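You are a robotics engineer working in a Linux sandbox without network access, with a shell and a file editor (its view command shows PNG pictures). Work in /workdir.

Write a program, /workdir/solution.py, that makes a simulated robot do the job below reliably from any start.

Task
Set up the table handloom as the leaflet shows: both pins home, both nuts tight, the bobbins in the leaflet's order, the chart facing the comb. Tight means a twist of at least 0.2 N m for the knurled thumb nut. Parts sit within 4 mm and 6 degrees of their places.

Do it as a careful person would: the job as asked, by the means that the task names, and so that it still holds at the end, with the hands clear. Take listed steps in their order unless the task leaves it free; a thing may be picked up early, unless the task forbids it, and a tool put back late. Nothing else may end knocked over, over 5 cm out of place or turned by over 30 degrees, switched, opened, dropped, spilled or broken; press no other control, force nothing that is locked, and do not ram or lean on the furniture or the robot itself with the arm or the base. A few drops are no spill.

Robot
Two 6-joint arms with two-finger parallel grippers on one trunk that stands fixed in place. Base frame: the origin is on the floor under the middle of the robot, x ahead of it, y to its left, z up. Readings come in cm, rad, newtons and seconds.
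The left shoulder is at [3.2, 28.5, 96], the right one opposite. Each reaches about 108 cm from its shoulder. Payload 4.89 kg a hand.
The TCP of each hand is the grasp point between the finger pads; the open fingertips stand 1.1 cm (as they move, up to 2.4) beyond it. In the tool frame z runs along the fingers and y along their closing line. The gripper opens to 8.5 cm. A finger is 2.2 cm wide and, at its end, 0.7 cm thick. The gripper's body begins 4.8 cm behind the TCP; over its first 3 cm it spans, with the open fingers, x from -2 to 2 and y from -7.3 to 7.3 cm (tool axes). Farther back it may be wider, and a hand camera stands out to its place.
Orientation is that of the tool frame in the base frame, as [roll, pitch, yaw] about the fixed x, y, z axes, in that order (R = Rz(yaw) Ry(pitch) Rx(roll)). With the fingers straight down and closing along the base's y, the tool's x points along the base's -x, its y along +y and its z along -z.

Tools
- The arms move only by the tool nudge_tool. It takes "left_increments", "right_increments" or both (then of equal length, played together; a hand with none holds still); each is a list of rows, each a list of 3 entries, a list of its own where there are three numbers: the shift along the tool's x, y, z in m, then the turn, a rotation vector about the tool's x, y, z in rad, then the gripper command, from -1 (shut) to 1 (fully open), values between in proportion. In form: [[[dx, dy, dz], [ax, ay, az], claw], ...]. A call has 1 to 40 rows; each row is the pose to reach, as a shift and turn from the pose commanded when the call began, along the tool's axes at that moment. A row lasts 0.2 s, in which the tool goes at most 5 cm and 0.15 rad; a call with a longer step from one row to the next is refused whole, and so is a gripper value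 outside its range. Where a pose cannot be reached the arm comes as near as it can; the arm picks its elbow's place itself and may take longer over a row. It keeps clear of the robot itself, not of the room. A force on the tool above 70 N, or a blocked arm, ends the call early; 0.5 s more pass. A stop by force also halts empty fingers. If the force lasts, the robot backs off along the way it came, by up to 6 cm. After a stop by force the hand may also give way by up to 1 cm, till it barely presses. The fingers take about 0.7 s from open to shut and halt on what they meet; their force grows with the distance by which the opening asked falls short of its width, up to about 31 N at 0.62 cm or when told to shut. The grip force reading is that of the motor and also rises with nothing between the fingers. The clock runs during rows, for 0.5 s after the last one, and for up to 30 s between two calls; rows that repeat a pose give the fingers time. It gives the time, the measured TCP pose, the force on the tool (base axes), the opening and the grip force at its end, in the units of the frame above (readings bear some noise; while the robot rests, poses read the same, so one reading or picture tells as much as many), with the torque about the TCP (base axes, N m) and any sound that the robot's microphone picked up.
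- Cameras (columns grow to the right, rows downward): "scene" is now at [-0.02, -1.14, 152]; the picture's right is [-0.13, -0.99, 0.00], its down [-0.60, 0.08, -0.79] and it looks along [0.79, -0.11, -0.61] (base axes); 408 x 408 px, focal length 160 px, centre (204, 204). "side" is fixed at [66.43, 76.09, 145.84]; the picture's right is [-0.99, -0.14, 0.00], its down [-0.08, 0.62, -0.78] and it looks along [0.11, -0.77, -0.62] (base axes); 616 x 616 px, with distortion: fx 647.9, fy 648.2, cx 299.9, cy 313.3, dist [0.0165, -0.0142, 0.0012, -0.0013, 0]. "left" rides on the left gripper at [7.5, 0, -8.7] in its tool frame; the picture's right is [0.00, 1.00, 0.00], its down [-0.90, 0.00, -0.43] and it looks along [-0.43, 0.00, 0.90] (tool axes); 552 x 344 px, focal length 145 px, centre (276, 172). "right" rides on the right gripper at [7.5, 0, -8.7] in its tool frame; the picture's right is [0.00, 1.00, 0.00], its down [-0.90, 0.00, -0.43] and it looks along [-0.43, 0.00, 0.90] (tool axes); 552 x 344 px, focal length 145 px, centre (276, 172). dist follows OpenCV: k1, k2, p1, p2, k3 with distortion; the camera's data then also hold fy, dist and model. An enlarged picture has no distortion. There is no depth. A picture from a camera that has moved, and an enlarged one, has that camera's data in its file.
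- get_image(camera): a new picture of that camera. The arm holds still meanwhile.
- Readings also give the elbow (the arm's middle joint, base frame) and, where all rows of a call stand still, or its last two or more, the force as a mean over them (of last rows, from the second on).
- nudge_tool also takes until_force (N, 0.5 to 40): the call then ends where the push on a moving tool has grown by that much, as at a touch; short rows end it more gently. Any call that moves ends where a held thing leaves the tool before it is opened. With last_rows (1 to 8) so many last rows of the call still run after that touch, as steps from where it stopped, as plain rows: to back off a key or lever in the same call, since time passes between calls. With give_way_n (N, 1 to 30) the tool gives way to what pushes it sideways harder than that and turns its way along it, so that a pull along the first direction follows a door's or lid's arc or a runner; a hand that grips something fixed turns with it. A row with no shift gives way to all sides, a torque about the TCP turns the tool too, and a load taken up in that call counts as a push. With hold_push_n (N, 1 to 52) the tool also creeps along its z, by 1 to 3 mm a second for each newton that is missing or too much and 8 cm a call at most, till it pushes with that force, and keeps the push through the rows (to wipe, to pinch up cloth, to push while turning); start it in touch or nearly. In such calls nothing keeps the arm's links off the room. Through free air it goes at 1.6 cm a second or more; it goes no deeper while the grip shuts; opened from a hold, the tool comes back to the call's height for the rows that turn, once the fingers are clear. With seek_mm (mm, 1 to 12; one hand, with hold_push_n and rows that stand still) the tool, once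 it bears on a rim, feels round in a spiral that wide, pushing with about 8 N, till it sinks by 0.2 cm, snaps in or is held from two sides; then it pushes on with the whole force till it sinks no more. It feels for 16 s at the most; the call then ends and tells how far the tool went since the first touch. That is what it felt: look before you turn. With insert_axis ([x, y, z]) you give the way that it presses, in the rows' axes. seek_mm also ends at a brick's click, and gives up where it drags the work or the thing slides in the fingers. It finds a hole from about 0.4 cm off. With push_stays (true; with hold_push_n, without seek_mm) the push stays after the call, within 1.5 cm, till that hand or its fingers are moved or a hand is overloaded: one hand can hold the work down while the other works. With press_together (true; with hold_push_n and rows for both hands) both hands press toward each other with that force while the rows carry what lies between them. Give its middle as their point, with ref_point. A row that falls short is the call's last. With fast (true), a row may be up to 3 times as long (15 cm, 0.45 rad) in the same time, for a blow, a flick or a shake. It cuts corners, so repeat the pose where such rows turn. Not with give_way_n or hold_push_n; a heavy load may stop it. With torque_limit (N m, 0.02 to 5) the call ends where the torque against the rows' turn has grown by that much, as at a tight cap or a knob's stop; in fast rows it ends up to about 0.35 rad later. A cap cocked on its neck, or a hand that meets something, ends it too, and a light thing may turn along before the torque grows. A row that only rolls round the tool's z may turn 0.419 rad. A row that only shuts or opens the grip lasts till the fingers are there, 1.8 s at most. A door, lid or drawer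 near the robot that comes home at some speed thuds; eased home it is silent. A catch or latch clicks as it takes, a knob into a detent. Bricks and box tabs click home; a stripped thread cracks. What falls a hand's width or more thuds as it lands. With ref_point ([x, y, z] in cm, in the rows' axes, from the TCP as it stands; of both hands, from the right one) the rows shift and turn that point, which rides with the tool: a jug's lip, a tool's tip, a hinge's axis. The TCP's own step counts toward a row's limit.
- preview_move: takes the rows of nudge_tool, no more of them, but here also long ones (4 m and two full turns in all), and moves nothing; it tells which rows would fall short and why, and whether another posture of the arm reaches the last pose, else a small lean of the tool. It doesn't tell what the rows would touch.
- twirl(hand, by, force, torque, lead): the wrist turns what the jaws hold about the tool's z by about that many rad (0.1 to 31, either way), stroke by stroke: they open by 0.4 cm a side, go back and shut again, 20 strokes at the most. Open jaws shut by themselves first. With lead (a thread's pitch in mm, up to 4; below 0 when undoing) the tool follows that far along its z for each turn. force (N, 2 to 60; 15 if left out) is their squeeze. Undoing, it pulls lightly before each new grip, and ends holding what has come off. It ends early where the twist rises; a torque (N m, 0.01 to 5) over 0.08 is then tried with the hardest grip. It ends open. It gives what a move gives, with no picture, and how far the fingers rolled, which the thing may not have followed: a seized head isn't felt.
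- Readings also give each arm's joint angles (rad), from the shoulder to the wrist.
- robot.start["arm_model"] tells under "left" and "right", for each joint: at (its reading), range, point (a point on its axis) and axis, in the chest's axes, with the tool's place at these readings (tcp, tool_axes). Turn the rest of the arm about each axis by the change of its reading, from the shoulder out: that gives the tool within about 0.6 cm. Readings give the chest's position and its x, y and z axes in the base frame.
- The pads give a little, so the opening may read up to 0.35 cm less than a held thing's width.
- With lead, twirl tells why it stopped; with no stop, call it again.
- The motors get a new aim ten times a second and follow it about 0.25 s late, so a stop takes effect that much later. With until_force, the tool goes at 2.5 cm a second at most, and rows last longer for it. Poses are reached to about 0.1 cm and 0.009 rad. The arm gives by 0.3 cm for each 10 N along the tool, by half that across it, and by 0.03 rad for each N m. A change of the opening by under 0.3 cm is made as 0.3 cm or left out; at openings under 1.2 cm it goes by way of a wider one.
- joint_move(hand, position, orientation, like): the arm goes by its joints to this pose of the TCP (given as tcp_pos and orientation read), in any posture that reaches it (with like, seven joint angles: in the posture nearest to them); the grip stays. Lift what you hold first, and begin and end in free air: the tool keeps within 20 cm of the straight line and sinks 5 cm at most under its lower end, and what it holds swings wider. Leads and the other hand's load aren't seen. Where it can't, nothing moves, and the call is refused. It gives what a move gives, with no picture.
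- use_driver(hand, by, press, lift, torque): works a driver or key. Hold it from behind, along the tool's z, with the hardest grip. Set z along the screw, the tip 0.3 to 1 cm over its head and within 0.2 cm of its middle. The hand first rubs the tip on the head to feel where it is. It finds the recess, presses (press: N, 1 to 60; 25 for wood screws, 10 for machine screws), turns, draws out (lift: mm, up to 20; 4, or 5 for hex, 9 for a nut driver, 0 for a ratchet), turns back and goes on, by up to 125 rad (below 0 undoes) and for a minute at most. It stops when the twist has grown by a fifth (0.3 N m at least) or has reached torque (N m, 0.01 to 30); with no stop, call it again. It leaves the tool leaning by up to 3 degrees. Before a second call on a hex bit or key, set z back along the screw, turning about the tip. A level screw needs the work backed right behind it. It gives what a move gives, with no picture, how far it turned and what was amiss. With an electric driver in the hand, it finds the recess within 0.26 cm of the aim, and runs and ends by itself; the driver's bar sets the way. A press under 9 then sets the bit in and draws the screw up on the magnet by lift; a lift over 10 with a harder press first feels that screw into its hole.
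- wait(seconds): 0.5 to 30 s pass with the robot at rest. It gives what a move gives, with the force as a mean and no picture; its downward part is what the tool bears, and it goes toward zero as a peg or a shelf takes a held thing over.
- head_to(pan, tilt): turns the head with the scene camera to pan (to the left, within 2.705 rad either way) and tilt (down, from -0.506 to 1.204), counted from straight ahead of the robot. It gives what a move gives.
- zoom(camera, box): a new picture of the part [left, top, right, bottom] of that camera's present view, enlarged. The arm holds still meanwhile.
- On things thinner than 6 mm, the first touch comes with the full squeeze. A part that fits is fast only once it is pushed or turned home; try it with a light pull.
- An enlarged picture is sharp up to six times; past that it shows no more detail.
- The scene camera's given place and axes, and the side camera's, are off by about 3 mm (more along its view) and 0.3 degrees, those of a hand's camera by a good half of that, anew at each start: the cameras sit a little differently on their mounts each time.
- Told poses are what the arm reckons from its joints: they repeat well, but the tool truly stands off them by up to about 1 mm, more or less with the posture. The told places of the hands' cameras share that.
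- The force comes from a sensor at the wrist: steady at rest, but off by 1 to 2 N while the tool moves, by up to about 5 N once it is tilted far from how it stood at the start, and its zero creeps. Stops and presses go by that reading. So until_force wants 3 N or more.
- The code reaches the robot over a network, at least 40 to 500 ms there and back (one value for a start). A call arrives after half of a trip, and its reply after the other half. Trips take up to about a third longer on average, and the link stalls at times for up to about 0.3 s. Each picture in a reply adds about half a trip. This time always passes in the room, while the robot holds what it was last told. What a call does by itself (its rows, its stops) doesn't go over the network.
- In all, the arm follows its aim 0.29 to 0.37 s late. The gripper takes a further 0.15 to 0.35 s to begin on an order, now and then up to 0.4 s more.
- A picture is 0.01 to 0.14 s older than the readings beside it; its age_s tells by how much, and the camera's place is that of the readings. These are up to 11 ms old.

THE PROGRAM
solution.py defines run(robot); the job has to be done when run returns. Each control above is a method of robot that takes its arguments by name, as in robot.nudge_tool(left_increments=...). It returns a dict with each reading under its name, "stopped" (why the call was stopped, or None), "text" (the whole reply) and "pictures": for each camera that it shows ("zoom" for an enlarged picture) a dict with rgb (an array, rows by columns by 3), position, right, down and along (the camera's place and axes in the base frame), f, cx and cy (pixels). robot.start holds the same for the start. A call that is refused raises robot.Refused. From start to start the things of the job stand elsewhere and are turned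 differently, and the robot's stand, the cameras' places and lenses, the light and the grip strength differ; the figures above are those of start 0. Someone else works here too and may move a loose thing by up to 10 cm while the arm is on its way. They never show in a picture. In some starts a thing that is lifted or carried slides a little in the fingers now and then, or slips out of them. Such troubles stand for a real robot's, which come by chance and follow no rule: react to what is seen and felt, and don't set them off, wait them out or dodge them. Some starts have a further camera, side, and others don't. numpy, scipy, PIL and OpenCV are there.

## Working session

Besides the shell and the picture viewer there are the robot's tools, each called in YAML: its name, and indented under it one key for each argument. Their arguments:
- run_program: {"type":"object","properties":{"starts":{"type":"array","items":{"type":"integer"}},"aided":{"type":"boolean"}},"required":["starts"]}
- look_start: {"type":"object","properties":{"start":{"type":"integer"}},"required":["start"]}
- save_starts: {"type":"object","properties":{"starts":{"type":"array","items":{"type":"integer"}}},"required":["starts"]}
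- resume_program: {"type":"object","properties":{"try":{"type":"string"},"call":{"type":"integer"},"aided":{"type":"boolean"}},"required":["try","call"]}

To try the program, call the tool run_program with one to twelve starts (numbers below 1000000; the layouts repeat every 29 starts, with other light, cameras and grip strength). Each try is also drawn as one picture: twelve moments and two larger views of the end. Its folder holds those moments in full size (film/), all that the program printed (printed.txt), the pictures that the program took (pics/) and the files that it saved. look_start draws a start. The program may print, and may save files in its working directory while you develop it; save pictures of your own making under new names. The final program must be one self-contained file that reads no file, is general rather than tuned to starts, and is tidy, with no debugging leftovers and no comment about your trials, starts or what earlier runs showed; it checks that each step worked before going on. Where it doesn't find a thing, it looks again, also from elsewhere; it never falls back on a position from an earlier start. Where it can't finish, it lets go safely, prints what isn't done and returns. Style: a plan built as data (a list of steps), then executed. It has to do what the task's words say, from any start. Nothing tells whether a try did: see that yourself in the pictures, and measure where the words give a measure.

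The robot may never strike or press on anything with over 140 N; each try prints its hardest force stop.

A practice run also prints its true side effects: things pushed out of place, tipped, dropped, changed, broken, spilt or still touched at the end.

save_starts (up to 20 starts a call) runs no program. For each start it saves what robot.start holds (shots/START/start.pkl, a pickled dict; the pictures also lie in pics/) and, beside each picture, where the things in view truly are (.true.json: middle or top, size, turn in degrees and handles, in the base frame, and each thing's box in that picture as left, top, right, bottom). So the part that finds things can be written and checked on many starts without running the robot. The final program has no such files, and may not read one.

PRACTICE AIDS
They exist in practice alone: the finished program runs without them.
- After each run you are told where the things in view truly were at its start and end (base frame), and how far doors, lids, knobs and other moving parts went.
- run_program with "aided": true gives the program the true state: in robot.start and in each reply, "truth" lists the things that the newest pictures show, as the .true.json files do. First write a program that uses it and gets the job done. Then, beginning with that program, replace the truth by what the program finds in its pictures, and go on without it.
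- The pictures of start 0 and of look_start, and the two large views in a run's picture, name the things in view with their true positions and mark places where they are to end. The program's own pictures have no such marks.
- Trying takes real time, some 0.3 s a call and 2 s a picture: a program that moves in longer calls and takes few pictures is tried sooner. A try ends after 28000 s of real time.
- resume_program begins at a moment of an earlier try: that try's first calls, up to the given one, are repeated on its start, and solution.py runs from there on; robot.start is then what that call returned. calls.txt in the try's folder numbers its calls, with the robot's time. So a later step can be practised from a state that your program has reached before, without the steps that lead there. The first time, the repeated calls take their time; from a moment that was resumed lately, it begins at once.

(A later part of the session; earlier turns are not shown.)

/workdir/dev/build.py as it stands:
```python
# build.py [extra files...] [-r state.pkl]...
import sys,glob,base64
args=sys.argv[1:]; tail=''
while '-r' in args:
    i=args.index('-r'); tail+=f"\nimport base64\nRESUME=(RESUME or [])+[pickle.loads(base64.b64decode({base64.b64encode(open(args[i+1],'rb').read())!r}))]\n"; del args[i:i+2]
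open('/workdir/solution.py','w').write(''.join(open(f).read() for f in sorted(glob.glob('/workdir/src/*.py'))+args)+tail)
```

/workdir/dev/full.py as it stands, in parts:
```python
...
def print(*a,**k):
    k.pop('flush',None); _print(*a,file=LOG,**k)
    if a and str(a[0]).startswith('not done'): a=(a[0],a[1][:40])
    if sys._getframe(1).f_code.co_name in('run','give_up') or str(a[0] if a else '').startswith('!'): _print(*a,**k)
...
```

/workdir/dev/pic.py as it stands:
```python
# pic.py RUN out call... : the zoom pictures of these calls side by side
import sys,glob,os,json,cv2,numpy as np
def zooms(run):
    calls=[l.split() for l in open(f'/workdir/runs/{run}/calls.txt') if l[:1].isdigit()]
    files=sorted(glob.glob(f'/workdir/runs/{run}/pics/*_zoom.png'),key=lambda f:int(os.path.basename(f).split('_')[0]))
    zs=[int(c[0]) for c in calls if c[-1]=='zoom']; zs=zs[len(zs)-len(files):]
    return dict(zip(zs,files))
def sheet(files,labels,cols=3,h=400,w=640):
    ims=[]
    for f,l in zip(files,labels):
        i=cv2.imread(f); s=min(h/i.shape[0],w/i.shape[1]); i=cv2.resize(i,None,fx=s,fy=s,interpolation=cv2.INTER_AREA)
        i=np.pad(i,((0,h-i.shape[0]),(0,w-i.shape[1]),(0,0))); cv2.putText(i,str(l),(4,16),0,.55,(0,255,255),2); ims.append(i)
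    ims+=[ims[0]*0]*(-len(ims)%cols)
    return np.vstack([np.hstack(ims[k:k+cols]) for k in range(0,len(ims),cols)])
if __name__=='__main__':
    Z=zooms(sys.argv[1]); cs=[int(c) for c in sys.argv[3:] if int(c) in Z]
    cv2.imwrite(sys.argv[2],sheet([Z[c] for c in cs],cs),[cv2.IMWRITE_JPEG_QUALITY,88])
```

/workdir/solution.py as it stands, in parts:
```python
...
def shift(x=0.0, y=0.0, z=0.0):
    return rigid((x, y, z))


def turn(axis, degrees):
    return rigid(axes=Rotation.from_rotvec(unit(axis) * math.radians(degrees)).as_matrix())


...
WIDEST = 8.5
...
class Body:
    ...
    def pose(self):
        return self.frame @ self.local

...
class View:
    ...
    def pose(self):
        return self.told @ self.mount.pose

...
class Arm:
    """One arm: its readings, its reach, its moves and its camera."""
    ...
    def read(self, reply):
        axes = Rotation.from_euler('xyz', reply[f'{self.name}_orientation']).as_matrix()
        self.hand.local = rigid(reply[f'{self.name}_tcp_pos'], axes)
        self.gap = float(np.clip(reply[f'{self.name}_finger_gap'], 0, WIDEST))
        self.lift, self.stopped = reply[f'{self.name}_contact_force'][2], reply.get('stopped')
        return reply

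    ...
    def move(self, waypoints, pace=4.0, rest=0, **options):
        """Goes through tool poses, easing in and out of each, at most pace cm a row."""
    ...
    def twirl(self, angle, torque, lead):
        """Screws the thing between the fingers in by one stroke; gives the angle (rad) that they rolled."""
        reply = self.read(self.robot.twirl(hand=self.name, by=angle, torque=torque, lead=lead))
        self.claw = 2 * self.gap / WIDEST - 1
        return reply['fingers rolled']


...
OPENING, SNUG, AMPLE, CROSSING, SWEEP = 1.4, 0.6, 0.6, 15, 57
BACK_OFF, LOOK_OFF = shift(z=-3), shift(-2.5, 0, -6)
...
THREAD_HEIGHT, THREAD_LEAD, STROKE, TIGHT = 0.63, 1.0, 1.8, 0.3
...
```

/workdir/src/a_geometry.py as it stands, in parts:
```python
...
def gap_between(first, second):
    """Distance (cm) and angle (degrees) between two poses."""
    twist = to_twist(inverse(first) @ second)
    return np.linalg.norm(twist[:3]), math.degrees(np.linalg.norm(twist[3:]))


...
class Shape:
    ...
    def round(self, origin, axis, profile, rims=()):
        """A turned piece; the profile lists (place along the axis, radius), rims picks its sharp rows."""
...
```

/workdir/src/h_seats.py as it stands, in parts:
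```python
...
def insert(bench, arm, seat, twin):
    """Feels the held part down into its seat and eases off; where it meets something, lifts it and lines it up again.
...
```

View /workdir/v/a.jpg

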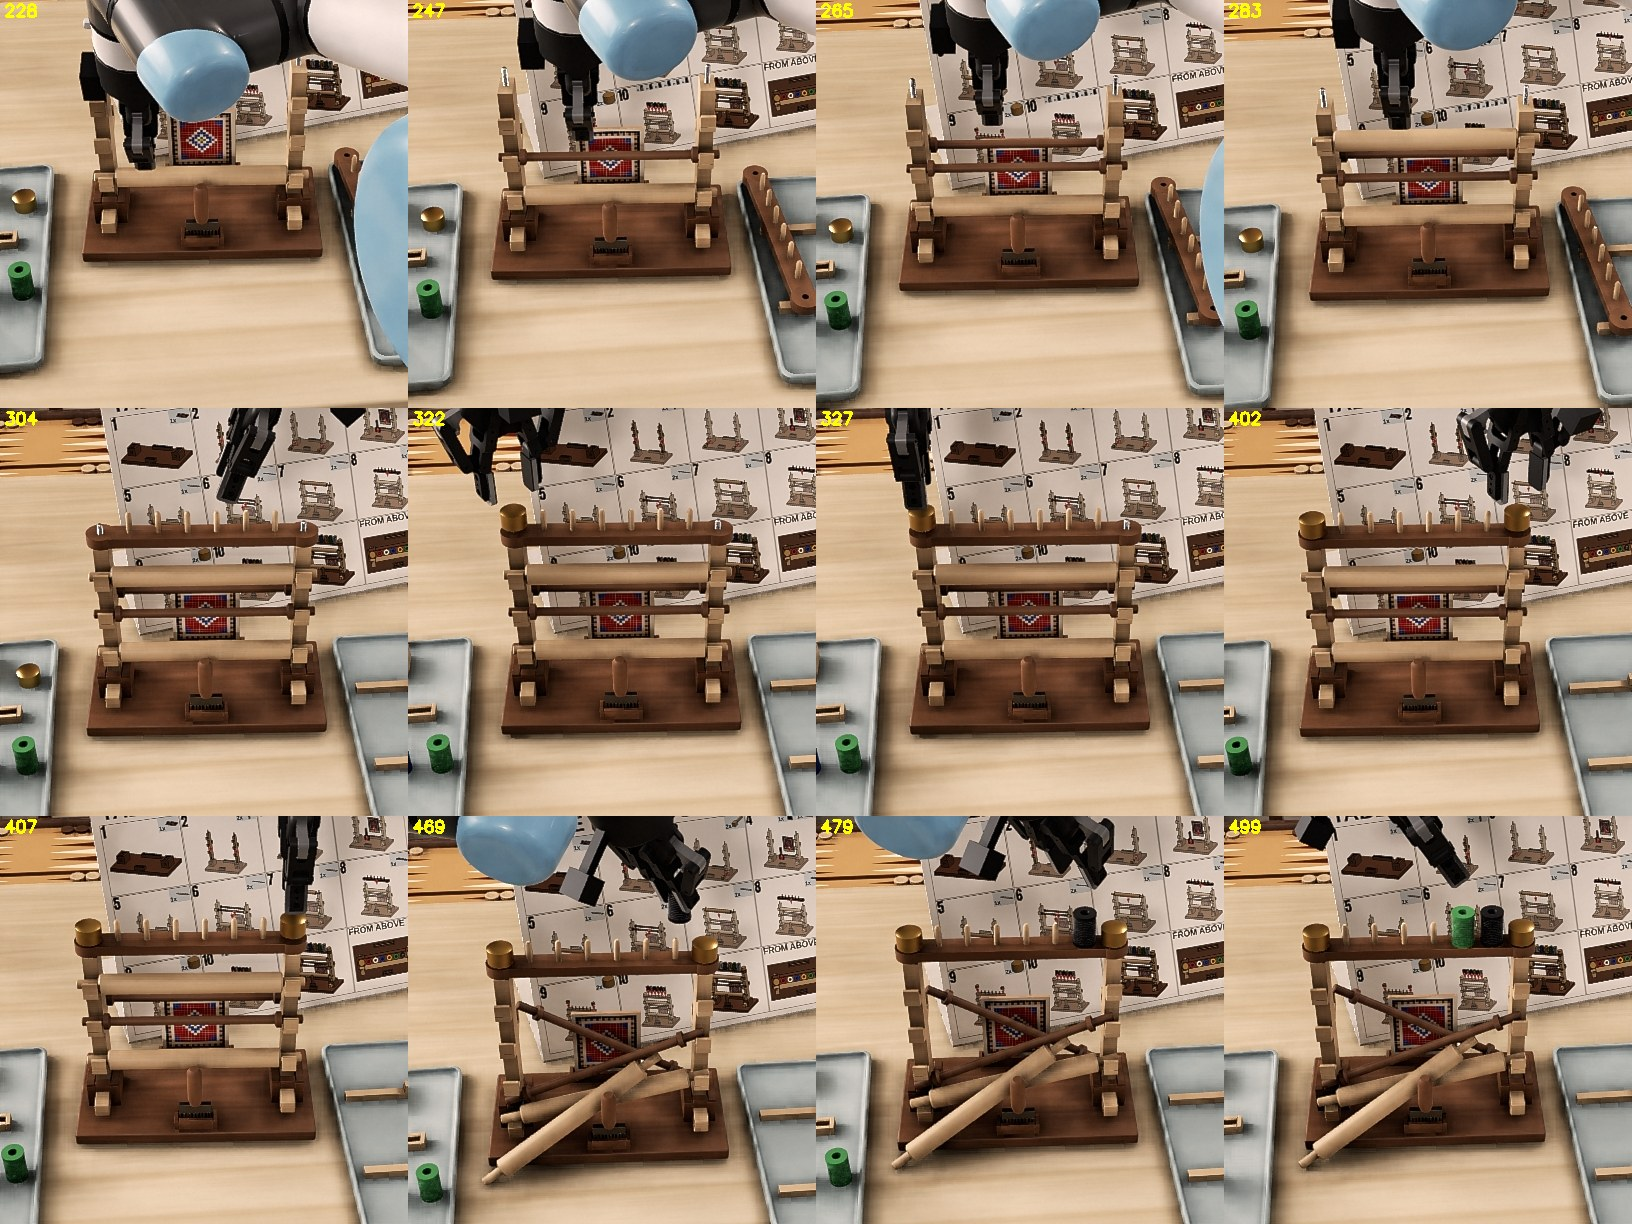

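```bash
cd /workdir && python3 - <<'E'
rows=[l.split() for l in open('runs/046_start508/calls.txt') if l[:1].isdigit()]
def span(a,b): print(' '.join(f"{r[0]}{r[3][0]}{float(r[1])-float(p[1]):.1f}" for p,r in zip(rows[a-2:b],rows[a-1:b])))
span(326,385); span(406,466)
E
ls runs/046_start508/film; cat dev/debug.py dev/full.py | head -130
```

```text
326z0.1 327z0.2 328z0.1 329n3.2 330n3.1 331t8.6 332n4.9 333t8.7 334n5.1 335t8.4 336n5.0 337t8.1 338n5.0 339t8.4 340n4.9 341t8.8 342n5.0 343t8.4 344n4.9 345t8.5 346n4.9 347t8.2 348n5.0 349t8.4 350n5.0 351t8.4 352n5.0 353t8.2 354n4.9 355t8.5 356n4.9 357t8.2 358n4.9 359t8.5 360n5.0 361t8.1 362n5.0 363t8.4 364n5.0 365t8.4 366n5.0 367t8.1 368n5.0 369t8.1 370n5.0 371t14.4 372n1.4 373t13.2 374n2.8 375n7.4 376n1.6 377z0.1 378n1.2 379n2.6 380n1.9 381n2.2 382n6.1 383n3.0 384n2.2 385n2.3
406z0.1 407z0.2 408z0.1 409n3.4 410n3.1 411t8.3 412n5.0 413t8.1 414n5.0 415t8.5 416n4.9 417t8.5 418n4.9 419t8.5 420n4.9 421t8.8 422n4.9 423t8.5 424n5.0 425t8.4 426n5.0 427t8.2 428n5.0 429t8.5 430n4.9 431t8.4 432n5.0 433t8.5 434n5.0 435t8.1 436n5.0 437t8.4 438n5.0 439t8.1 440n5.0 441t8.4 442n5.0 443t8.2 444n4.9 445t8.5 446n4.9 447t8.2 448n5.0 449t8.6 450n5.0 451t16.3 452n2.4 453t12.9 454n2.7 455n7.9 456n3.6 457n1.5 458z0.1 459n1.3 460n2.6 461n2.1 462n2.2 463z0.1 464z0.1 465z0.2 466n5.6
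00_0s.png
01_77s.png
02_126s.png
03_205s.png
04_334s.png
05_513s.png
06_733s.png
07_1011s.png
08_1269s.png
09_1593s.png
10_1870s.png
11_2252s.png


# ==== DEV ONLY
import os, pickle, time, traceback
np.set_printoptions(precision=2, suppress=True, linewidth=200)
def show(T): return f'{np.round(T[:3,3],2)}{np.round(Rotation.from_matrix(T[:3,:3]).as_euler("xyz",degrees=True),1)}'
_count = [0]
def overlay(view, sightings, up=1.0):
    im = cv2.resize(np.clip(view.tone**2-6,0,255), None, fx=up, fy=up, interpolation=cv2.INTER_CUBIC); im = (255*(np.clip(im,0,255)/255.)**0.7).astype(np.uint8)
    for s in sightings:
        if s.view is view:
            for p, n, w in zip(view.project(carry(s.thing.pose, s.points)), s.normals, s.misses()[1]):
                q = (p+0.5)*up-0.5; t = n[::-1]*(1,-1)*1.2
                cv2.line(im, tuple(((q-t)*16).astype(int)), tuple(((q+t)*16).astype(int)), (0,255,0) if w > .4 else (255,0,255), 1, cv2.LINE_AA, 4)
    return im
_adjust = adjust
QUIET = [0]
def adjust(free, seen, views, others, *a, **k):
    before = [b.pose.copy() for b in free]
    r = _adjust(free, seen, views, others, *a, **k)
    if QUIET[0] or not views: return r
    _count[0] += 1
    print(f'  fit{_count[0]}', '; '.join(f'{b.name or "cam"} {b.support:.2f}/{b.shown:.1f} d{carry(b.pose,b.pivot)-carry(p,b.pivot)}{np.degrees(to_twist(b.pose@inverse(p))[3:]).round(1)}' for b, p in zip(free, before) if b.name))
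    if not os.environ.get('NOPIC'):
        ims = [overlay(v, r) for v in views[:6]]; h = max(i.shape[0] for i in ims)
        cv2.imwrite(f'fit{_count[0]:03d}.jpg', np.hstack([np.pad(i, ((0,h-i.shape[0]),(0,3),(0,0))) for i in ims])[..., ::-1], [cv2.IMWRITE_JPEG_QUALITY, 85])
    return r
_move = Arm.move
def _logged(self, waypoints, *a, **k):
    r = _move(self, waypoints, *a, **k); T = waypoints[-1]
    if 'slip' in r['text'] or 'left the' in r['text']: print('  TEXT', r['text'][-300:])
    if k.get('until_force') or k.get('hold_push_n') or k.get('torque_limit') or self.stopped or VERBOSE:
        print(f'  t{r["time_s"]} {self.name} -> {show(T)} err{self.pose[:3,3]-T[:3,3]} F{r[self.name+"_contact_force"]} gap{self.gap} {self.stopped or ""}')
    return r
Arm.move = _logged
VERBOSE = False
class Counted:
    def __init__(self, robot):
        self.robot, self.start, self.n = robot, dict(robot.start), 0
        if 'left' not in (self.start.get('pictures') or {}) or 'scene' not in self.start['pictures']:
            self.start['pictures'] = {c: robot.get_image(camera=c)['pictures'][c] for c in ('left', 'right', 'scene')}; self.n = 3
    def __getattr__(self, name):
        f = getattr(self.robot, name)
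        if name == 'Refused': return f
        def call(**k):
            self.n += 1; r = f(**k)
            for line in r.get('text', '').split('\n'):
                if 'sound' in line.lower() or 'heard' in line.lower(): print('  SOUND', line[:200])
            return r
        return call
def why(bench, arm, tool):
    names = ['room'] + [t.name for t in bench.things if t is not arm.load] + ['ohand', 'owrist', 'ofore']
    load = [(arm.load.shape, tool @ arm.load.local)] if arm.load else []
    out = []
    for mn, m in zip(['hand', 'wrist', 'fore', 'load'], arm.limbs(tool) + load):
        for n, o in zip(names, bench.obstacles(arm.load) + bench.other(arm).limbs()):
            r = Bench.room([m], [o], 1.8)
            if r < 1.8: out.append(f'{mn}/{n} {r:.2f}')
    p = arm.posture(tool)
    print('   at', show(tool), np.array(p[:4]) if p else None, out)
_route = Bench.route
def _r(self, arm, target, m):
    r = _route(self, arm, target, m)
    if r is None: why(self, arm, arm.pose); why(self, arm, target)
    elif VERBOSE: print('  route', [p[:3,3].round() for p in r])
    return r
Bench.route = _r
BENCH = [None]; PICS = [0]
_binit = Bench.__init__
def _bi(self, robot): _binit(self, robot); BENCH[0] = self
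Bench.__init__ = _bi
_vinit = View.__init__
def _vi(self, picture, *a):
    _vinit(self, picture, *a); self.key = (np.round(picture['position'], 2).tolist(), round(float(picture['f']), 1), round(float(picture['cx']), 1), round(float(picture['cy']), 1))
View.__init__ = _vi
KINDS = {k.name: k for k in globals().copy().values() if isinstance(k, Kind)}
def dump_body(bench, t):
    ref = lambda a: None if a is None else next((arm.name for arm in bench.arms if arm.hand is a), None) or bench.things.index(a)
    return dict(name=t.name, kind=t.kind and t.kind.name, local=t.local, prior=t.prior, anchor=ref(t.anchor), spread=t.spread, pivot=t.pivot,
                extra={k: v for k, v in vars(t).items() if k not in ('name', 'kind', 'local', 'prior', 'anchor', 'spread', 'pivot', 'shape')})
def snapshot(bench):
    return dict(head=bench.head.mount.pose, things=[dump_body(bench, t) for t in bench.things], loom={k: bench.things.index(t) for k, t in bench.loom.items()},
                arms=[dict(pose=a.pose, gap=a.gap, claw=a.claw, grasp=a.grasp, mount=a.camera.mount.pose, load=a.load and bench.things.index(a.load)) for a in bench.arms],
                extra={k: v for k, v in vars(bench).items() if k in ('wanted', 'achieved')})
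def other_shape(name):
    return KINDS[name].shape
def restore(bench, s, poses=False):
    bench.things = [Body(np.eye(4), ASTRAY, KINDS[d['kind']].shape if d['kind'] else other_shape(d['name']), d['name'], KINDS.get(d['kind'])) for d in s['things']]
    for t, d in zip(bench.things, s['things']):
        t.local, t.prior, t.spread, t.pivot = d['local'], d['prior'], d['spread'], d['pivot']; vars(t).update(d['extra'])
        a = d['anchor']; t.anchor = None if a is None else bench.arms[a == 'right'].hand if isinstance(a, str) else bench.things[a]
    bench.loom = {k: bench.things[i] for k, i in s['loom'].items()}; vars(bench).update(s['extra'])
    bench.head.mount.put(s.get('head', bench.head.mount.pose), HEAD_CAMERA)
    for a, d in zip(bench.arms, s['arms']):
        a.claw = d['claw']; a.grasp = d.get('grasp', 0); a.camera.mount.put(d['mount'], CALIBRATED, pivot=carry(inverse(LENS), Z)); a.load = None if d['load'] is None else bench.things[d['load']]
        if poses: a.hand.local, a.gap = d['pose'], d['gap']
_adjust2 = adjust
def adjust(free, seen, views, others, *a, **k):
    bench = BENCH[0]
    if not QUIET[0] and bench and all(t in bench.things for t in seen) and not os.environ.get('NOPIC'):
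        s = snapshot(bench); s.update(free=[bench.things.index(t) for t in free if t in bench.things], seen=[bench.things.index(t) for t in seen],
            views=[(v.key, v.mount.pose, v.mount in free) for v in views])
        pickle.dump(s, open(f'fit{_count[0]+1:03d}.pkl', 'wb'))
    return _adjust2(free, seen, views, others, *a, **k)

import sys
LOG=open('log.txt','w',buffering=1); _print=print; RESUME=None; SKIP=()
def print(*a,**k):
    k.pop('flush',None); _print(*a,file=LOG,**k)
    if a and str(a[0]).startswith('not done'): a=(a[0],a[1][:40])
    if sys._getframe(1).f_code.co_name in('run','give_up') or str(a[0] if a else '').startswith('!'): _print(*a,**k)
NOW=[0]
_read=Arm.read
def _rd(self,reply): NOW[0]=reply.get('time_s',NOW[0]); return _read(self,reply)
Arm.read=_rd
_twirl=Arm.twirl
def _tw(self,*a):
    r=_twirl(self,*a); print(f'  t{NOW[0]} twirl {r:.2f} {show(self.pose)} gap{self.gap} {self.stopped or ""}'); return r
Arm.twirl=_tw
_bi2=Bench.__init__
def _bi3(self,robot):
    _bi2(self,robot)
    if RESUME: restore(self,min(RESUME,key=lambda s:sum(gap_between(a.pose,d['pose'])[0] for a,d in zip(self.arms,s['arms']))))
Bench.__init__=_bi3
_lose=Bench.lose
def _ls(self,t): print(f'! lost {t.name} {t.support:.2f}/{t.shown:.1f} at {t.middle}'); _lose(self,t)
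Bench.lose=_ls
def _tell(name):
    f=globals()[name]
    def g(*a,**k):
```

```bash
cd /workdir && cat > dev/ends.py <<'E'
# ends.py out which RUN... : the last pictures (which: -1 head, -2 right hand, -3 left hand)
import sys; sys.path.insert(0,'/workdir/dev')
from pic import *
out,which,runs=sys.argv[1],int(sys.argv[2]),sys.argv[3:]
fs=[list(zooms(r).values())[which] for r in runs]
cv2.imwrite(out,sheet(fs,[r[-3:] for r in runs],*((4,408,408) if which==-1 else (3,344,552))),[cv2.IMWRITE_JPEG_QUALITY,90])
E
R="045_start500 $(for s in 501 502 503 504 505 506 507 509 510 511; do echo 046_start$s; done)"; python3 dev/ends.py v/a.jpg -1 $R; python3 dev/ends.py v/b.jpg -2 $R
```

```text
(no output)
```

View /workdir/v/a.jpg

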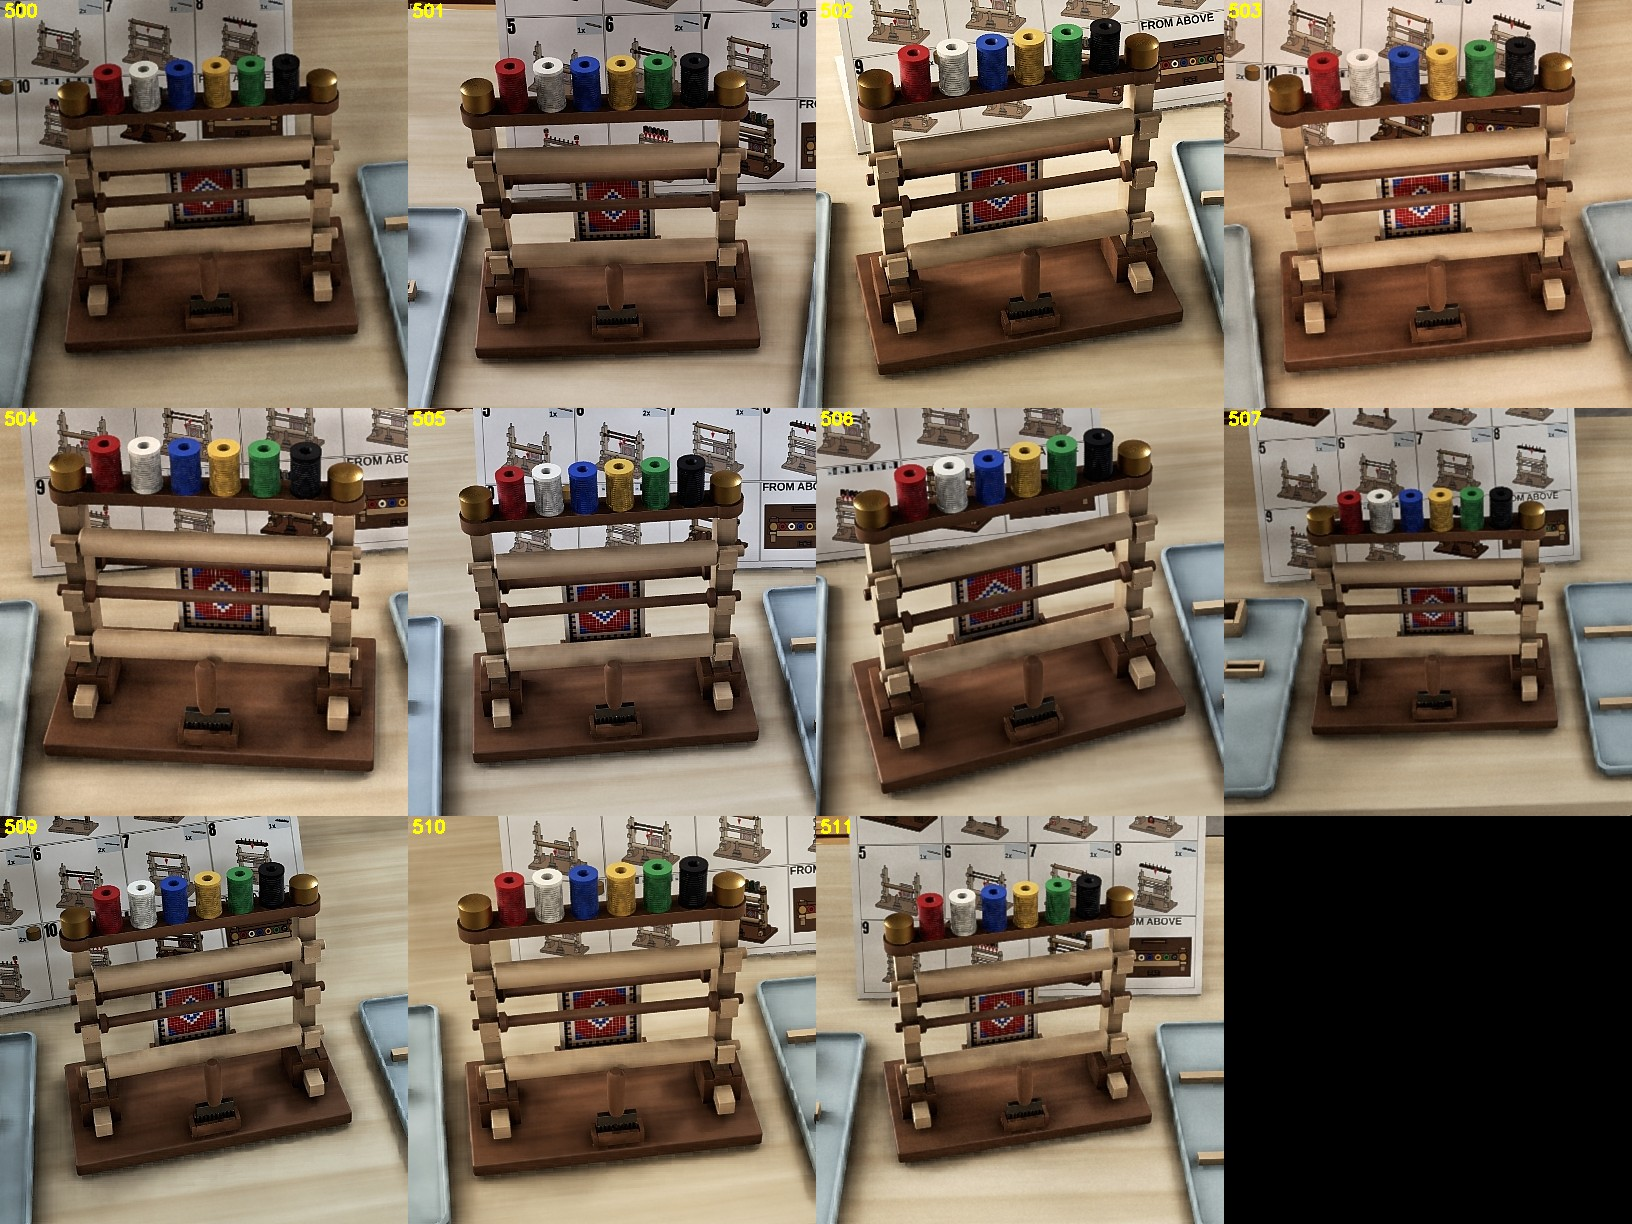

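View /workdir/v/b.jpg

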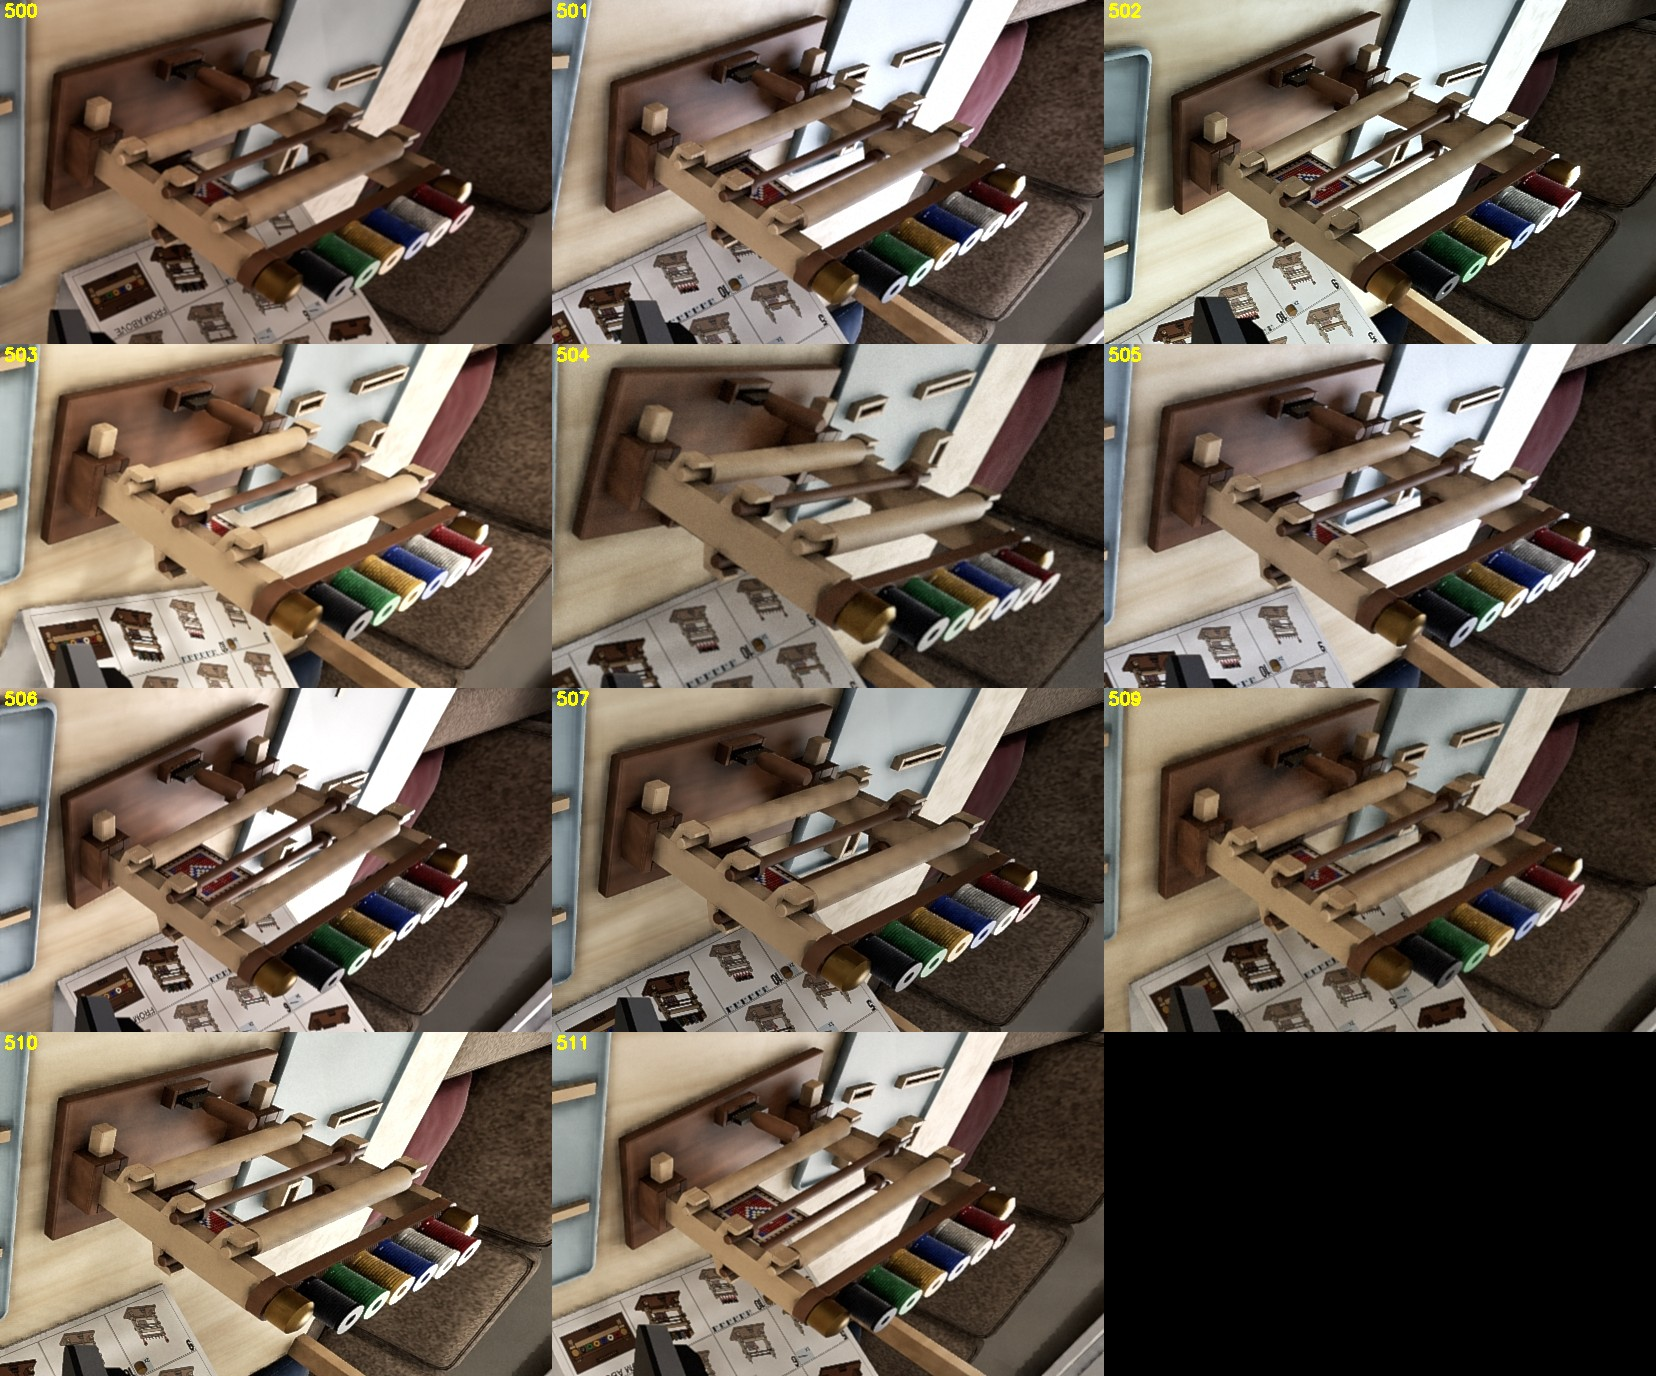

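```bash
cd /workdir && cmp solution.py bak/solution_045.py && cat > dev/diag.py <<'E'


def run(robot):
    robot.start['pictures'] = {c: robot.get_image(camera=c)['pictures'][c] for c in ('right',)}
    arm = Arm(robot, 'right', -1); start = arm.pose.copy(); shots = []
    def tell(tag, r):
        print(tag, r['time_s'], r['right_tcp_pos'], r['right_orientation'], 'F', r['right_contact_force'], 'T', r['right_wrist_torque'], 'gap', r['right_finger_gap'], r.get('stopped'), r.get('fingers rolled'),
              [l[:160] for l in r['text'].split('\n') if 'sound' in l.lower() or 'hear' in l.lower()], r['right_joint angles'])
        im = robot.zoom(camera='scene', box=BOX)['pictures']['zoom']['rgb'].copy(); cv2.putText(im, tag, (4, 16), 0, .55, (255, 255, 0), 2); shots.append(im)
        cv2.imwrite('diag.jpg', np.hstack(shots)[..., ::-1])
    tell('start', robot.start)
    tell('twirl1', arm.read(robot.twirl(hand='right', by=STROKE, torque=TIGHT, lead=THREAD_LEAD)))
    arm.claw = 2 * arm.gap / WIDEST - 1
    tell('back', arm.move([start]))
    tell('twirl2', arm.read(robot.twirl(hand='right', by=STROKE, torque=TIGHT, lead=THREAD_LEAD)))
    arm.claw = 2 * arm.gap / WIDEST - 1
    tell('up', arm.move([shift(z=-0.1) @ start @ turn(Z, SWEEP) @ BACK_OFF], pace=1.5))
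E
python3 - <<'E'
import sys; sys.path.insert(0,'/workdir/dev')
from pic import *
Z=zooms('046_start508'); d=json.load(open(Z[585][:-3]+'json')); s=json.load(open(glob.glob('/workdir/runs/046_start508/pics/*_scene.json')[0]))
k=d['f']/s['f']; x0=s['cx']-d['cx']/k; y0=s['cy']-d['cy']/k; box=[x0,y0,x0+408/k,y0+408/k]; print(box)
open('/workdir/dev/diag.py','a').write(f'BOX = {box}\n')
E
python3 dev/build.py dev/diag.py
```

```text
[162.50438272256838, 170.50353786038653, 230.4972013940226, 238.49635653184075]
```

resume_program:
  try: "046_start508"
  call: 450

```text
start 508: the program ran to its end; ended at 1217 s after 10 calls; force stops 0; side effects: none; picture: runs/047_start508/film.png
truly, at the start (base frame, cm): loom base middle [83.0, -3.6, 76.6], turned -93.0 degrees; locking pin middle [64.7, 34.2, 75.4], turned 2.0 degrees; loom upright middle [87.6, 23.9, 85.7], turned -88.0 degrees; locking pin middle [65.2, 20.7, 75.4], turned 2.0 degrees; loom upright middle [87.2, 36.9, 85.7], turned -88.0 degrees; warp beam middle [74.5, -29.0, 76.7], turned 0.0 degrees; warp beam middle [74.5, -34.0, 76.7], turned 0.0 degrees; head rail middle [78.8, -22.2, 77.4], turned 5.0 degrees; heddle rod middle [74.0, -50.2, 74.9], turned -170.0 degrees; red wool bobbin middle [71.3, 25.7, 76.4], turned -88.0 degrees; blue wool bobbin middle [71.5, 21.3, 76.4], turned -88.0 degrees; yellow wool bobbin middle [71.0, 34.5, 76.4], turned -88.0 degrees; cream wool bobbin middle [70.9, 38.9, 76.4], turned -88.0 degrees; green wool bobbin middle [71.6, 16.9, 76.4], turned -88.0 degrees; black wool bobbin middle [71.2, 30.1, 76.4], turned -88.0 degrees; carpet chart middle [78.8, 34.1, 79.6], turned -88.0 degrees
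truly, at the end (base frame, cm): loom base middle [82.4, -3.1, 76.6], turned -93.0 degrees; locking pin middle [80.9, -13.4, 77.3], turned -94.0 degrees; loom upright middle [82.9, 7.4, 86.9], turned -94.0 degrees; locking pin middle [82.0, 7.5, 77.3], turned -93.0 degrees; loom upright middle [81.8, -13.6, 86.9], turned -94.0 degrees; warp beam middle [80.3, -2.9, 82.5], turned 87.0 degrees; warp beam middle [80.3, -2.8, 92.9], turned 87.0 degrees; head rail middle [82.5, -3.0, 97.6], turned 87.0 degrees; heddle rod middle [84.5, -3.1, 87.9], turned -93.0 degrees; red wool bobbin middle [71.3, 25.7, 76.4], turned -88.0 degrees; blue wool bobbin middle [71.5, 21.3, 76.4], turned -88.0 degrees; yellow wool bobbin middle [71.0, 34.5, 76.4], turned -88.0 degrees; cream wool bobbin middle [70.9, 38.9, 76.4], turned -88.0 degrees; green wool bobbin middle [71.6, 16.9, 76.4], turned -88.0 degrees; black wool bobbin middle [71.2, 30.1, 76.4], turned -88.0 degrees; carpet chart middle [88.1, -3.4, 80.8], turned -93.0 degrees
start 1184.1 [81.82, -13.63, 100.09] [-3.14, 0.002, -0.627] F [-0.7, 0.1, -1.4] T [-0.01, -0.07, 0.0] gap 4.09 None None [] [0.19, 0.806, 0.0, 0.794, 1.6, 1.567, -2.325]
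twirl1 1199.2 [81.82, -13.68, 100.11] [3.14, 0.003, -0.834] F [-0.4, -0.1, -1.5] T [0.03, -0.04, 0.0] gap 4.0 the twist at the wrist rose to the torque asked for 0.663 [] [0.19, 0.806, 0.0, 0.791, 1.597, 1.569, -2.117]
back 1200.7 [81.82, -13.68, 100.11] [3.141, 0.003, -0.63] F [-0.7, -0.2, -1.1] T [0.05, -0.08, -0.02] gap 4.0 None None [] [0.19, 0.808, 0.0, 0.791, 1.595, 1.569, -2.321]
twirl2 1213.3 [81.83, -13.61, 100.14] [3.141, 0.004, -0.695] F [-1.4, -0.1, -1.5] T [0.04, -0.17, -0.02] gap 3.97 the twist at the wrist rose to the torque asked for 0.0 [] [0.192, 0.808, 0.0, 0.789, 1.593, 1.569, -2.257]
up 1216.4 [81.82, -13.58, 103.0] [-3.138, 0.002, -1.625] F [-1.0, 1.0, -2.1] T [-0.12, -0.13, -0.01] gap 3.97 None None [] [0.192, 0.805, 0.0, 0.723, 1.531, 1.569, -1.325]
```

```bash
cd /workdir && python3 - <<'E'
s=open('dev/diag.py').read()
s=s[:s.index("    tell('twirl1'")]+"    print(robot.start['text'][-900:])\n"+s[s.index('BOX = ['):]
open('dev/diag2.py','w').write(s)
E
python3 dev/build.py dev/diag2.py
```

```text
(no output)
```

resume_program:
  try: "046_start508"
  call: 453

```text
start 508: the program ran to its end; ended at 1216 s after 2 calls; force stops 0; side effects: none; picture: runs/048_start508/film.png
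truly, at the start (base frame, cm): loom base middle [83.0, -3.6, 76.6], turned -93.0 degrees; locking pin middle [64.7, 34.2, 75.4], turned 2.0 degrees; loom upright middle [87.6, 23.9, 85.7], turned -88.0 degrees; locking pin middle [65.2, 20.7, 75.4], turned 2.0 degrees; loom upright middle [87.2, 36.9, 85.7], turned -88.0 degrees; warp beam middle [74.5, -29.0, 76.7], turned 0.0 degrees; warp beam middle [74.5, -34.0, 76.7], turned 0.0 degrees; head rail middle [78.8, -22.2, 77.4], turned 5.0 degrees; heddle rod middle [74.0, -50.2, 74.9], turned -170.0 degrees; red wool bobbin middle [71.3, 25.7, 76.4], turned -88.0 degrees; blue wool bobbin middle [71.5, 21.3, 76.4], turned -88.0 degrees; yellow wool bobbin middle [71.0, 34.5, 76.4], turned -88.0 degrees; cream wool bobbin middle [70.9, 38.9, 76.4], turned -88.0 degrees; green wool bobbin middle [71.6, 16.9, 76.4], turned -88.0 degrees; black wool bobbin middle [71.2, 30.1, 76.4], turned -88.0 degrees; carpet chart middle [78.8, 34.1, 79.6], turned -88.0 degrees
truly, at the end (base frame, cm): loom base middle [82.2, -2.8, 76.6], turned -92.0 degrees; locking pin middle [80.9, -13.2, 77.3], turned -92.0 degrees; loom upright middle [82.5, 7.7, 86.9], turned -93.0 degrees; locking pin middle [81.6, 7.7, 77.4], turned -91.0 degrees; loom upright middle [81.8, -13.2, 86.9], turned -92.0 degrees; warp beam middle [79.3, -2.4, 80.6], turned 93.0 degrees; warp beam middle [76.5, 1.4, 80.1], turned 109.0 degrees; head rail middle [82.1, -2.7, 97.6], turned 88.0 degrees; heddle rod middle [86.4, -3.1, 82.8], turned -84.0 degrees; red wool bobbin middle [71.3, 25.7, 76.4], turned -88.0 degrees; blue wool bobbin middle [71.5, 21.3, 76.4], turned -88.0 degrees; yellow wool bobbin middle [71.0, 34.5, 76.4], turned -88.0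 degrees; cream wool bobbin middle [70.9, 38.9, 76.4], turned -88.0 degrees; green wool bobbin middle [71.6, 16.9, 76.4], turned -88.0 degrees; black wool bobbin middle [71.2, 30.1, 76.4], turned -88.0 degrees; carpet chart middle [87.9, -3.0, 80.8], turned -92.0 degrees
start 1215.7 [81.83, -13.42, 100.13] [3.141, 0.004, -0.763] F [-1.3, -0.2, -1.4] T [0.04, -0.17, 0.01] gap 3.97 the twist at the wrist rose to the torque asked for 0.0 [] [0.194, 0.81, 0.0, 0.785, 1.593, 1.567, -2.185]
[65.15, 36.75, 106.04]
left_orientation: [-2.607, 0.231, -3.007]
left_contact_force: [1.6, 0.1, -0.1]
left_mean force: [1.76, -0.24, 0.06]
left_wrist_torque: [0.04, 0.19, -0.09]
left_finger_gap: 4.09
left_finger_force: 0.1
left_joint angles: [-0.374, 0.105, 0.0, 1.799, 1.986, 1.0, -0.279]
left_elbow: [10.39, 42.99, 138.32]
right_tcp_pos: [81.83, -13.42, 100.13]
right_orientation: [3.141, 0.004, -0.763]
right_contact_force: [-1.3, -0.2, -1.4]
right_mean force: [-1.13, -0.28, -1.45]
right_wrist_torque: [0.04, -0.17, 0.01]
right_finger_gap: 3.97
right_finger_force: 0.2
right_joint angles: [0.194, 0.81, 0.0, 0.785, 1.593, 1.567, -2.185]
right_elbow: [36.1, -35.39, 125.29]
chest position: [0.02, -0.0, 95.99]
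chest axes: [[1.0, 0.0, 0.0], [0.0, 1.0, 0.0], [0.0, 0.0, 1.0]]
head pan, tilt: [-0.086, 0.675]
fingers rolled: 0.0
strokes: 2
stopped: the twist at the wrist rose to the torque asked for
```

```bash
cd /workdir && python3 - <<'E'
import glob,itertools
for d in sorted(glob.glob('runs/04[56]_*')):
    rows=[l.split() for l in open(d+'/calls.txt') if l[:1].isdigit()]
    dur=[(r[3][0],round(float(r[1])-float(p[1]),1)) for p,r in zip(rows,rows[1:])]
    print(d[-3:],[(t,dur[i+1][1]) for i,(k,t) in enumerate(dur) if k=='t' and t>10.5])
E
grep -h "twirl" runs/041_start43[3-6]/log.txt | grep -B1 twist | cut -c1-150 | head -30
python3 - <<'E'
s=open('/workdir/dev/diag.py').read()
box=s[s.index('BOX = ['):]
open('/workdir/dev/diag3.py','w').write('''

def run(robot):
    robot.start['pictures'] = {c: robot.get_image(camera=c)['pictures'][c] for c in ('right',)}
    arm = Arm(robot, 'right', -1); start = arm.pose.copy(); shots = []; rng = np.random.default_rng(1)
    def shot(): return robot.zoom(camera='scene', box=BOX)['pictures']['zoom']['rgb'].copy()
    first = shot()
    for k in range(14):
        r = arm.read(robot.twirl(hand='right', by=STROKE, torque=TIGHT, lead=THREAD_LEAD)); arm.claw = 2 * arm.gap / WIDEST - 1
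        im = shot(); change = np.abs(cv2.blur(im[170:330], (9, 9)).astype(float) - cv2.blur(first[170:330], (9, 9))).mean()
        print(k, r['time_s'], (arm.pose[:3, 3] - start[:3, 3]).round(2), round(gap_between(start, arm.pose)[1]), r['fingers rolled'], r['strokes'], (r['stopped'] or '')[:24], round(change, 1), [l[:100] for l in r['text'].split('\\n') if 'sound' in l.lower() or 'hear' in l.lower()])
        cv2.imwrite('diag.jpg', np.hstack([first, im])[..., ::-1])
        if change > 14: break
        arm.move([shift(*rng.uniform(-.15, .15, 2), 0) @ start])
'''+box)
E
python3 dev/build.py dev/diag3.py
```

```text
500 [(14.6, 1.4), (13.5, 2.5), (14.6, 1.3), (12.8, 2.8)]
501 [(15.3, 1.9), (13.3, 3.2), (13.6, 1.8), (13.2, 2.8)]
502 [(15.1, 1.7), (13.6, 3.1), (16.5, 2.3), (13.4, 3.3)]
503 [(14.8, 1.6), (13.4, 2.8), (14.8, 1.3), (12.9, 2.9)]
504 [(14.3, 1.6), (13.3, 2.6), (14.9, 1.8), (12.5, 3.0)]
505 [(15.1, 1.6), (13.1, 2.5), (15.2, 2.2), (13.2, 3.0)]
506 [(15.1, 1.7), (13.4, 2.4), (15.9, 1.8), (12.7, 3.2)]
507 [(14.7, 1.6), (13.0, 2.7), (14.3, 2.5), (14.0, 1.9), (15.0, 1.8), (12.8, 3.3)]
508 [(14.4, 1.4), (13.2, 2.8), (16.3, 2.4), (12.9, 2.7)]
509 [(16.2, 2.2), (13.3, 3.3), (15.1, 1.6), (13.6, 2.8)]
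510 [(15.0, 1.9), (13.1, 3.3), (15.6, 1.5), (13.0, 2.8)]
511 [(14.2, 1.4), (13.3, 3.0), (14.6, 1.4), (12.7, 2.9)]
  t967.4 twirl 1.80 [ 80.32  14.48 100.07][-179.9    0.    40.2] gap4.13 
  t984.9 twirl 0.02 [ 80.22  14.42 100.18][179.9  -0.1 142.7] gap4.0 the twist at the wrist rose to the torque asked for
  t998.8 twirl 0.02 [ 80.19  14.46 100.18][179.9  -0.1 142. ] gap4.0 the twist at the wrist rose to the torque asked for
--
  t1401.5 twirl 1.80 [ 78.98  -6.68 100.17][ 180.    -0.2 -139.9] gap4.03 
  t1421.3 twirl 0.68 [ 79.    -6.67 100.2 ][179.9  -0.2 -50.9] gap4.03 the twist at the wrist rose to the torque asked for
  t1435.5 twirl 0.02 [ 79.04  -6.68 100.19][179.9  -0.1 -45.2] gap4.03 the twist at the wrist rose to the torque asked for
--
  t1071.4 twirl 1.80 [ 74.45   8.42 100.08][179.9   0.1  41.4] gap4.11 
  t1090.5 twirl 0.00 [ 74.36   8.32 100.13][-179.7    0.   142. ] gap4.0 the twist at the wrist rose to the torque asked for
  t1104.7 twirl 0.00 [ 74.34   8.33 100.14][-179.8   -0.1  141.4] gap4.0 the twist at the wrist rose to the torque asked for
--
  t1480.8 twirl 1.80 [ 73.43 -12.68 100.21][ 179.9    0.  -138.7] gap4.08 
  t1500.9 twirl 0.66 [ 73.5  -12.65 100.16][179.8   0.  -44.5] gap3.96 the twist at the wrist rose to the torque asked for
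  t1515.5 twirl 0.00 [ 73.49 -12.67 100.18][179.8   0.  -37.8] gap4.05 the twist at the wrist rose to the torque asked for
--
  t879.6 twirl 1.80 [83.37  8.59 99.88][179.9   0.   47.1] gap4.11 
  t899.7 twirl 0.75 [83.32  8.58 99.93][179.9   0.  133.3] gap4.0 the twist at the wrist rose to the torque asked for
  t914.7 twirl 0.00 [83.3   8.56 99.95][179.9   0.  146.7] gap3.95 the twist at the wrist rose to the torque asked for
--
  t1262.7 twirl 1.80 [ 84.5  -12.68 100.09][-179.9   -0.4 -133.1] gap4.08 
  t1282.6 twirl 0.58 [ 84.43 -12.62 100.16][-180.     0.2  -56.4] gap4.03 the twist at the wrist rose to the torque asked for
  t1297.0 twirl 0.00 [ 84.44 -12.57 100.17][180.    0.3 -31.5] gap4.08 the twist at the wrist rose to the torque asked for
```

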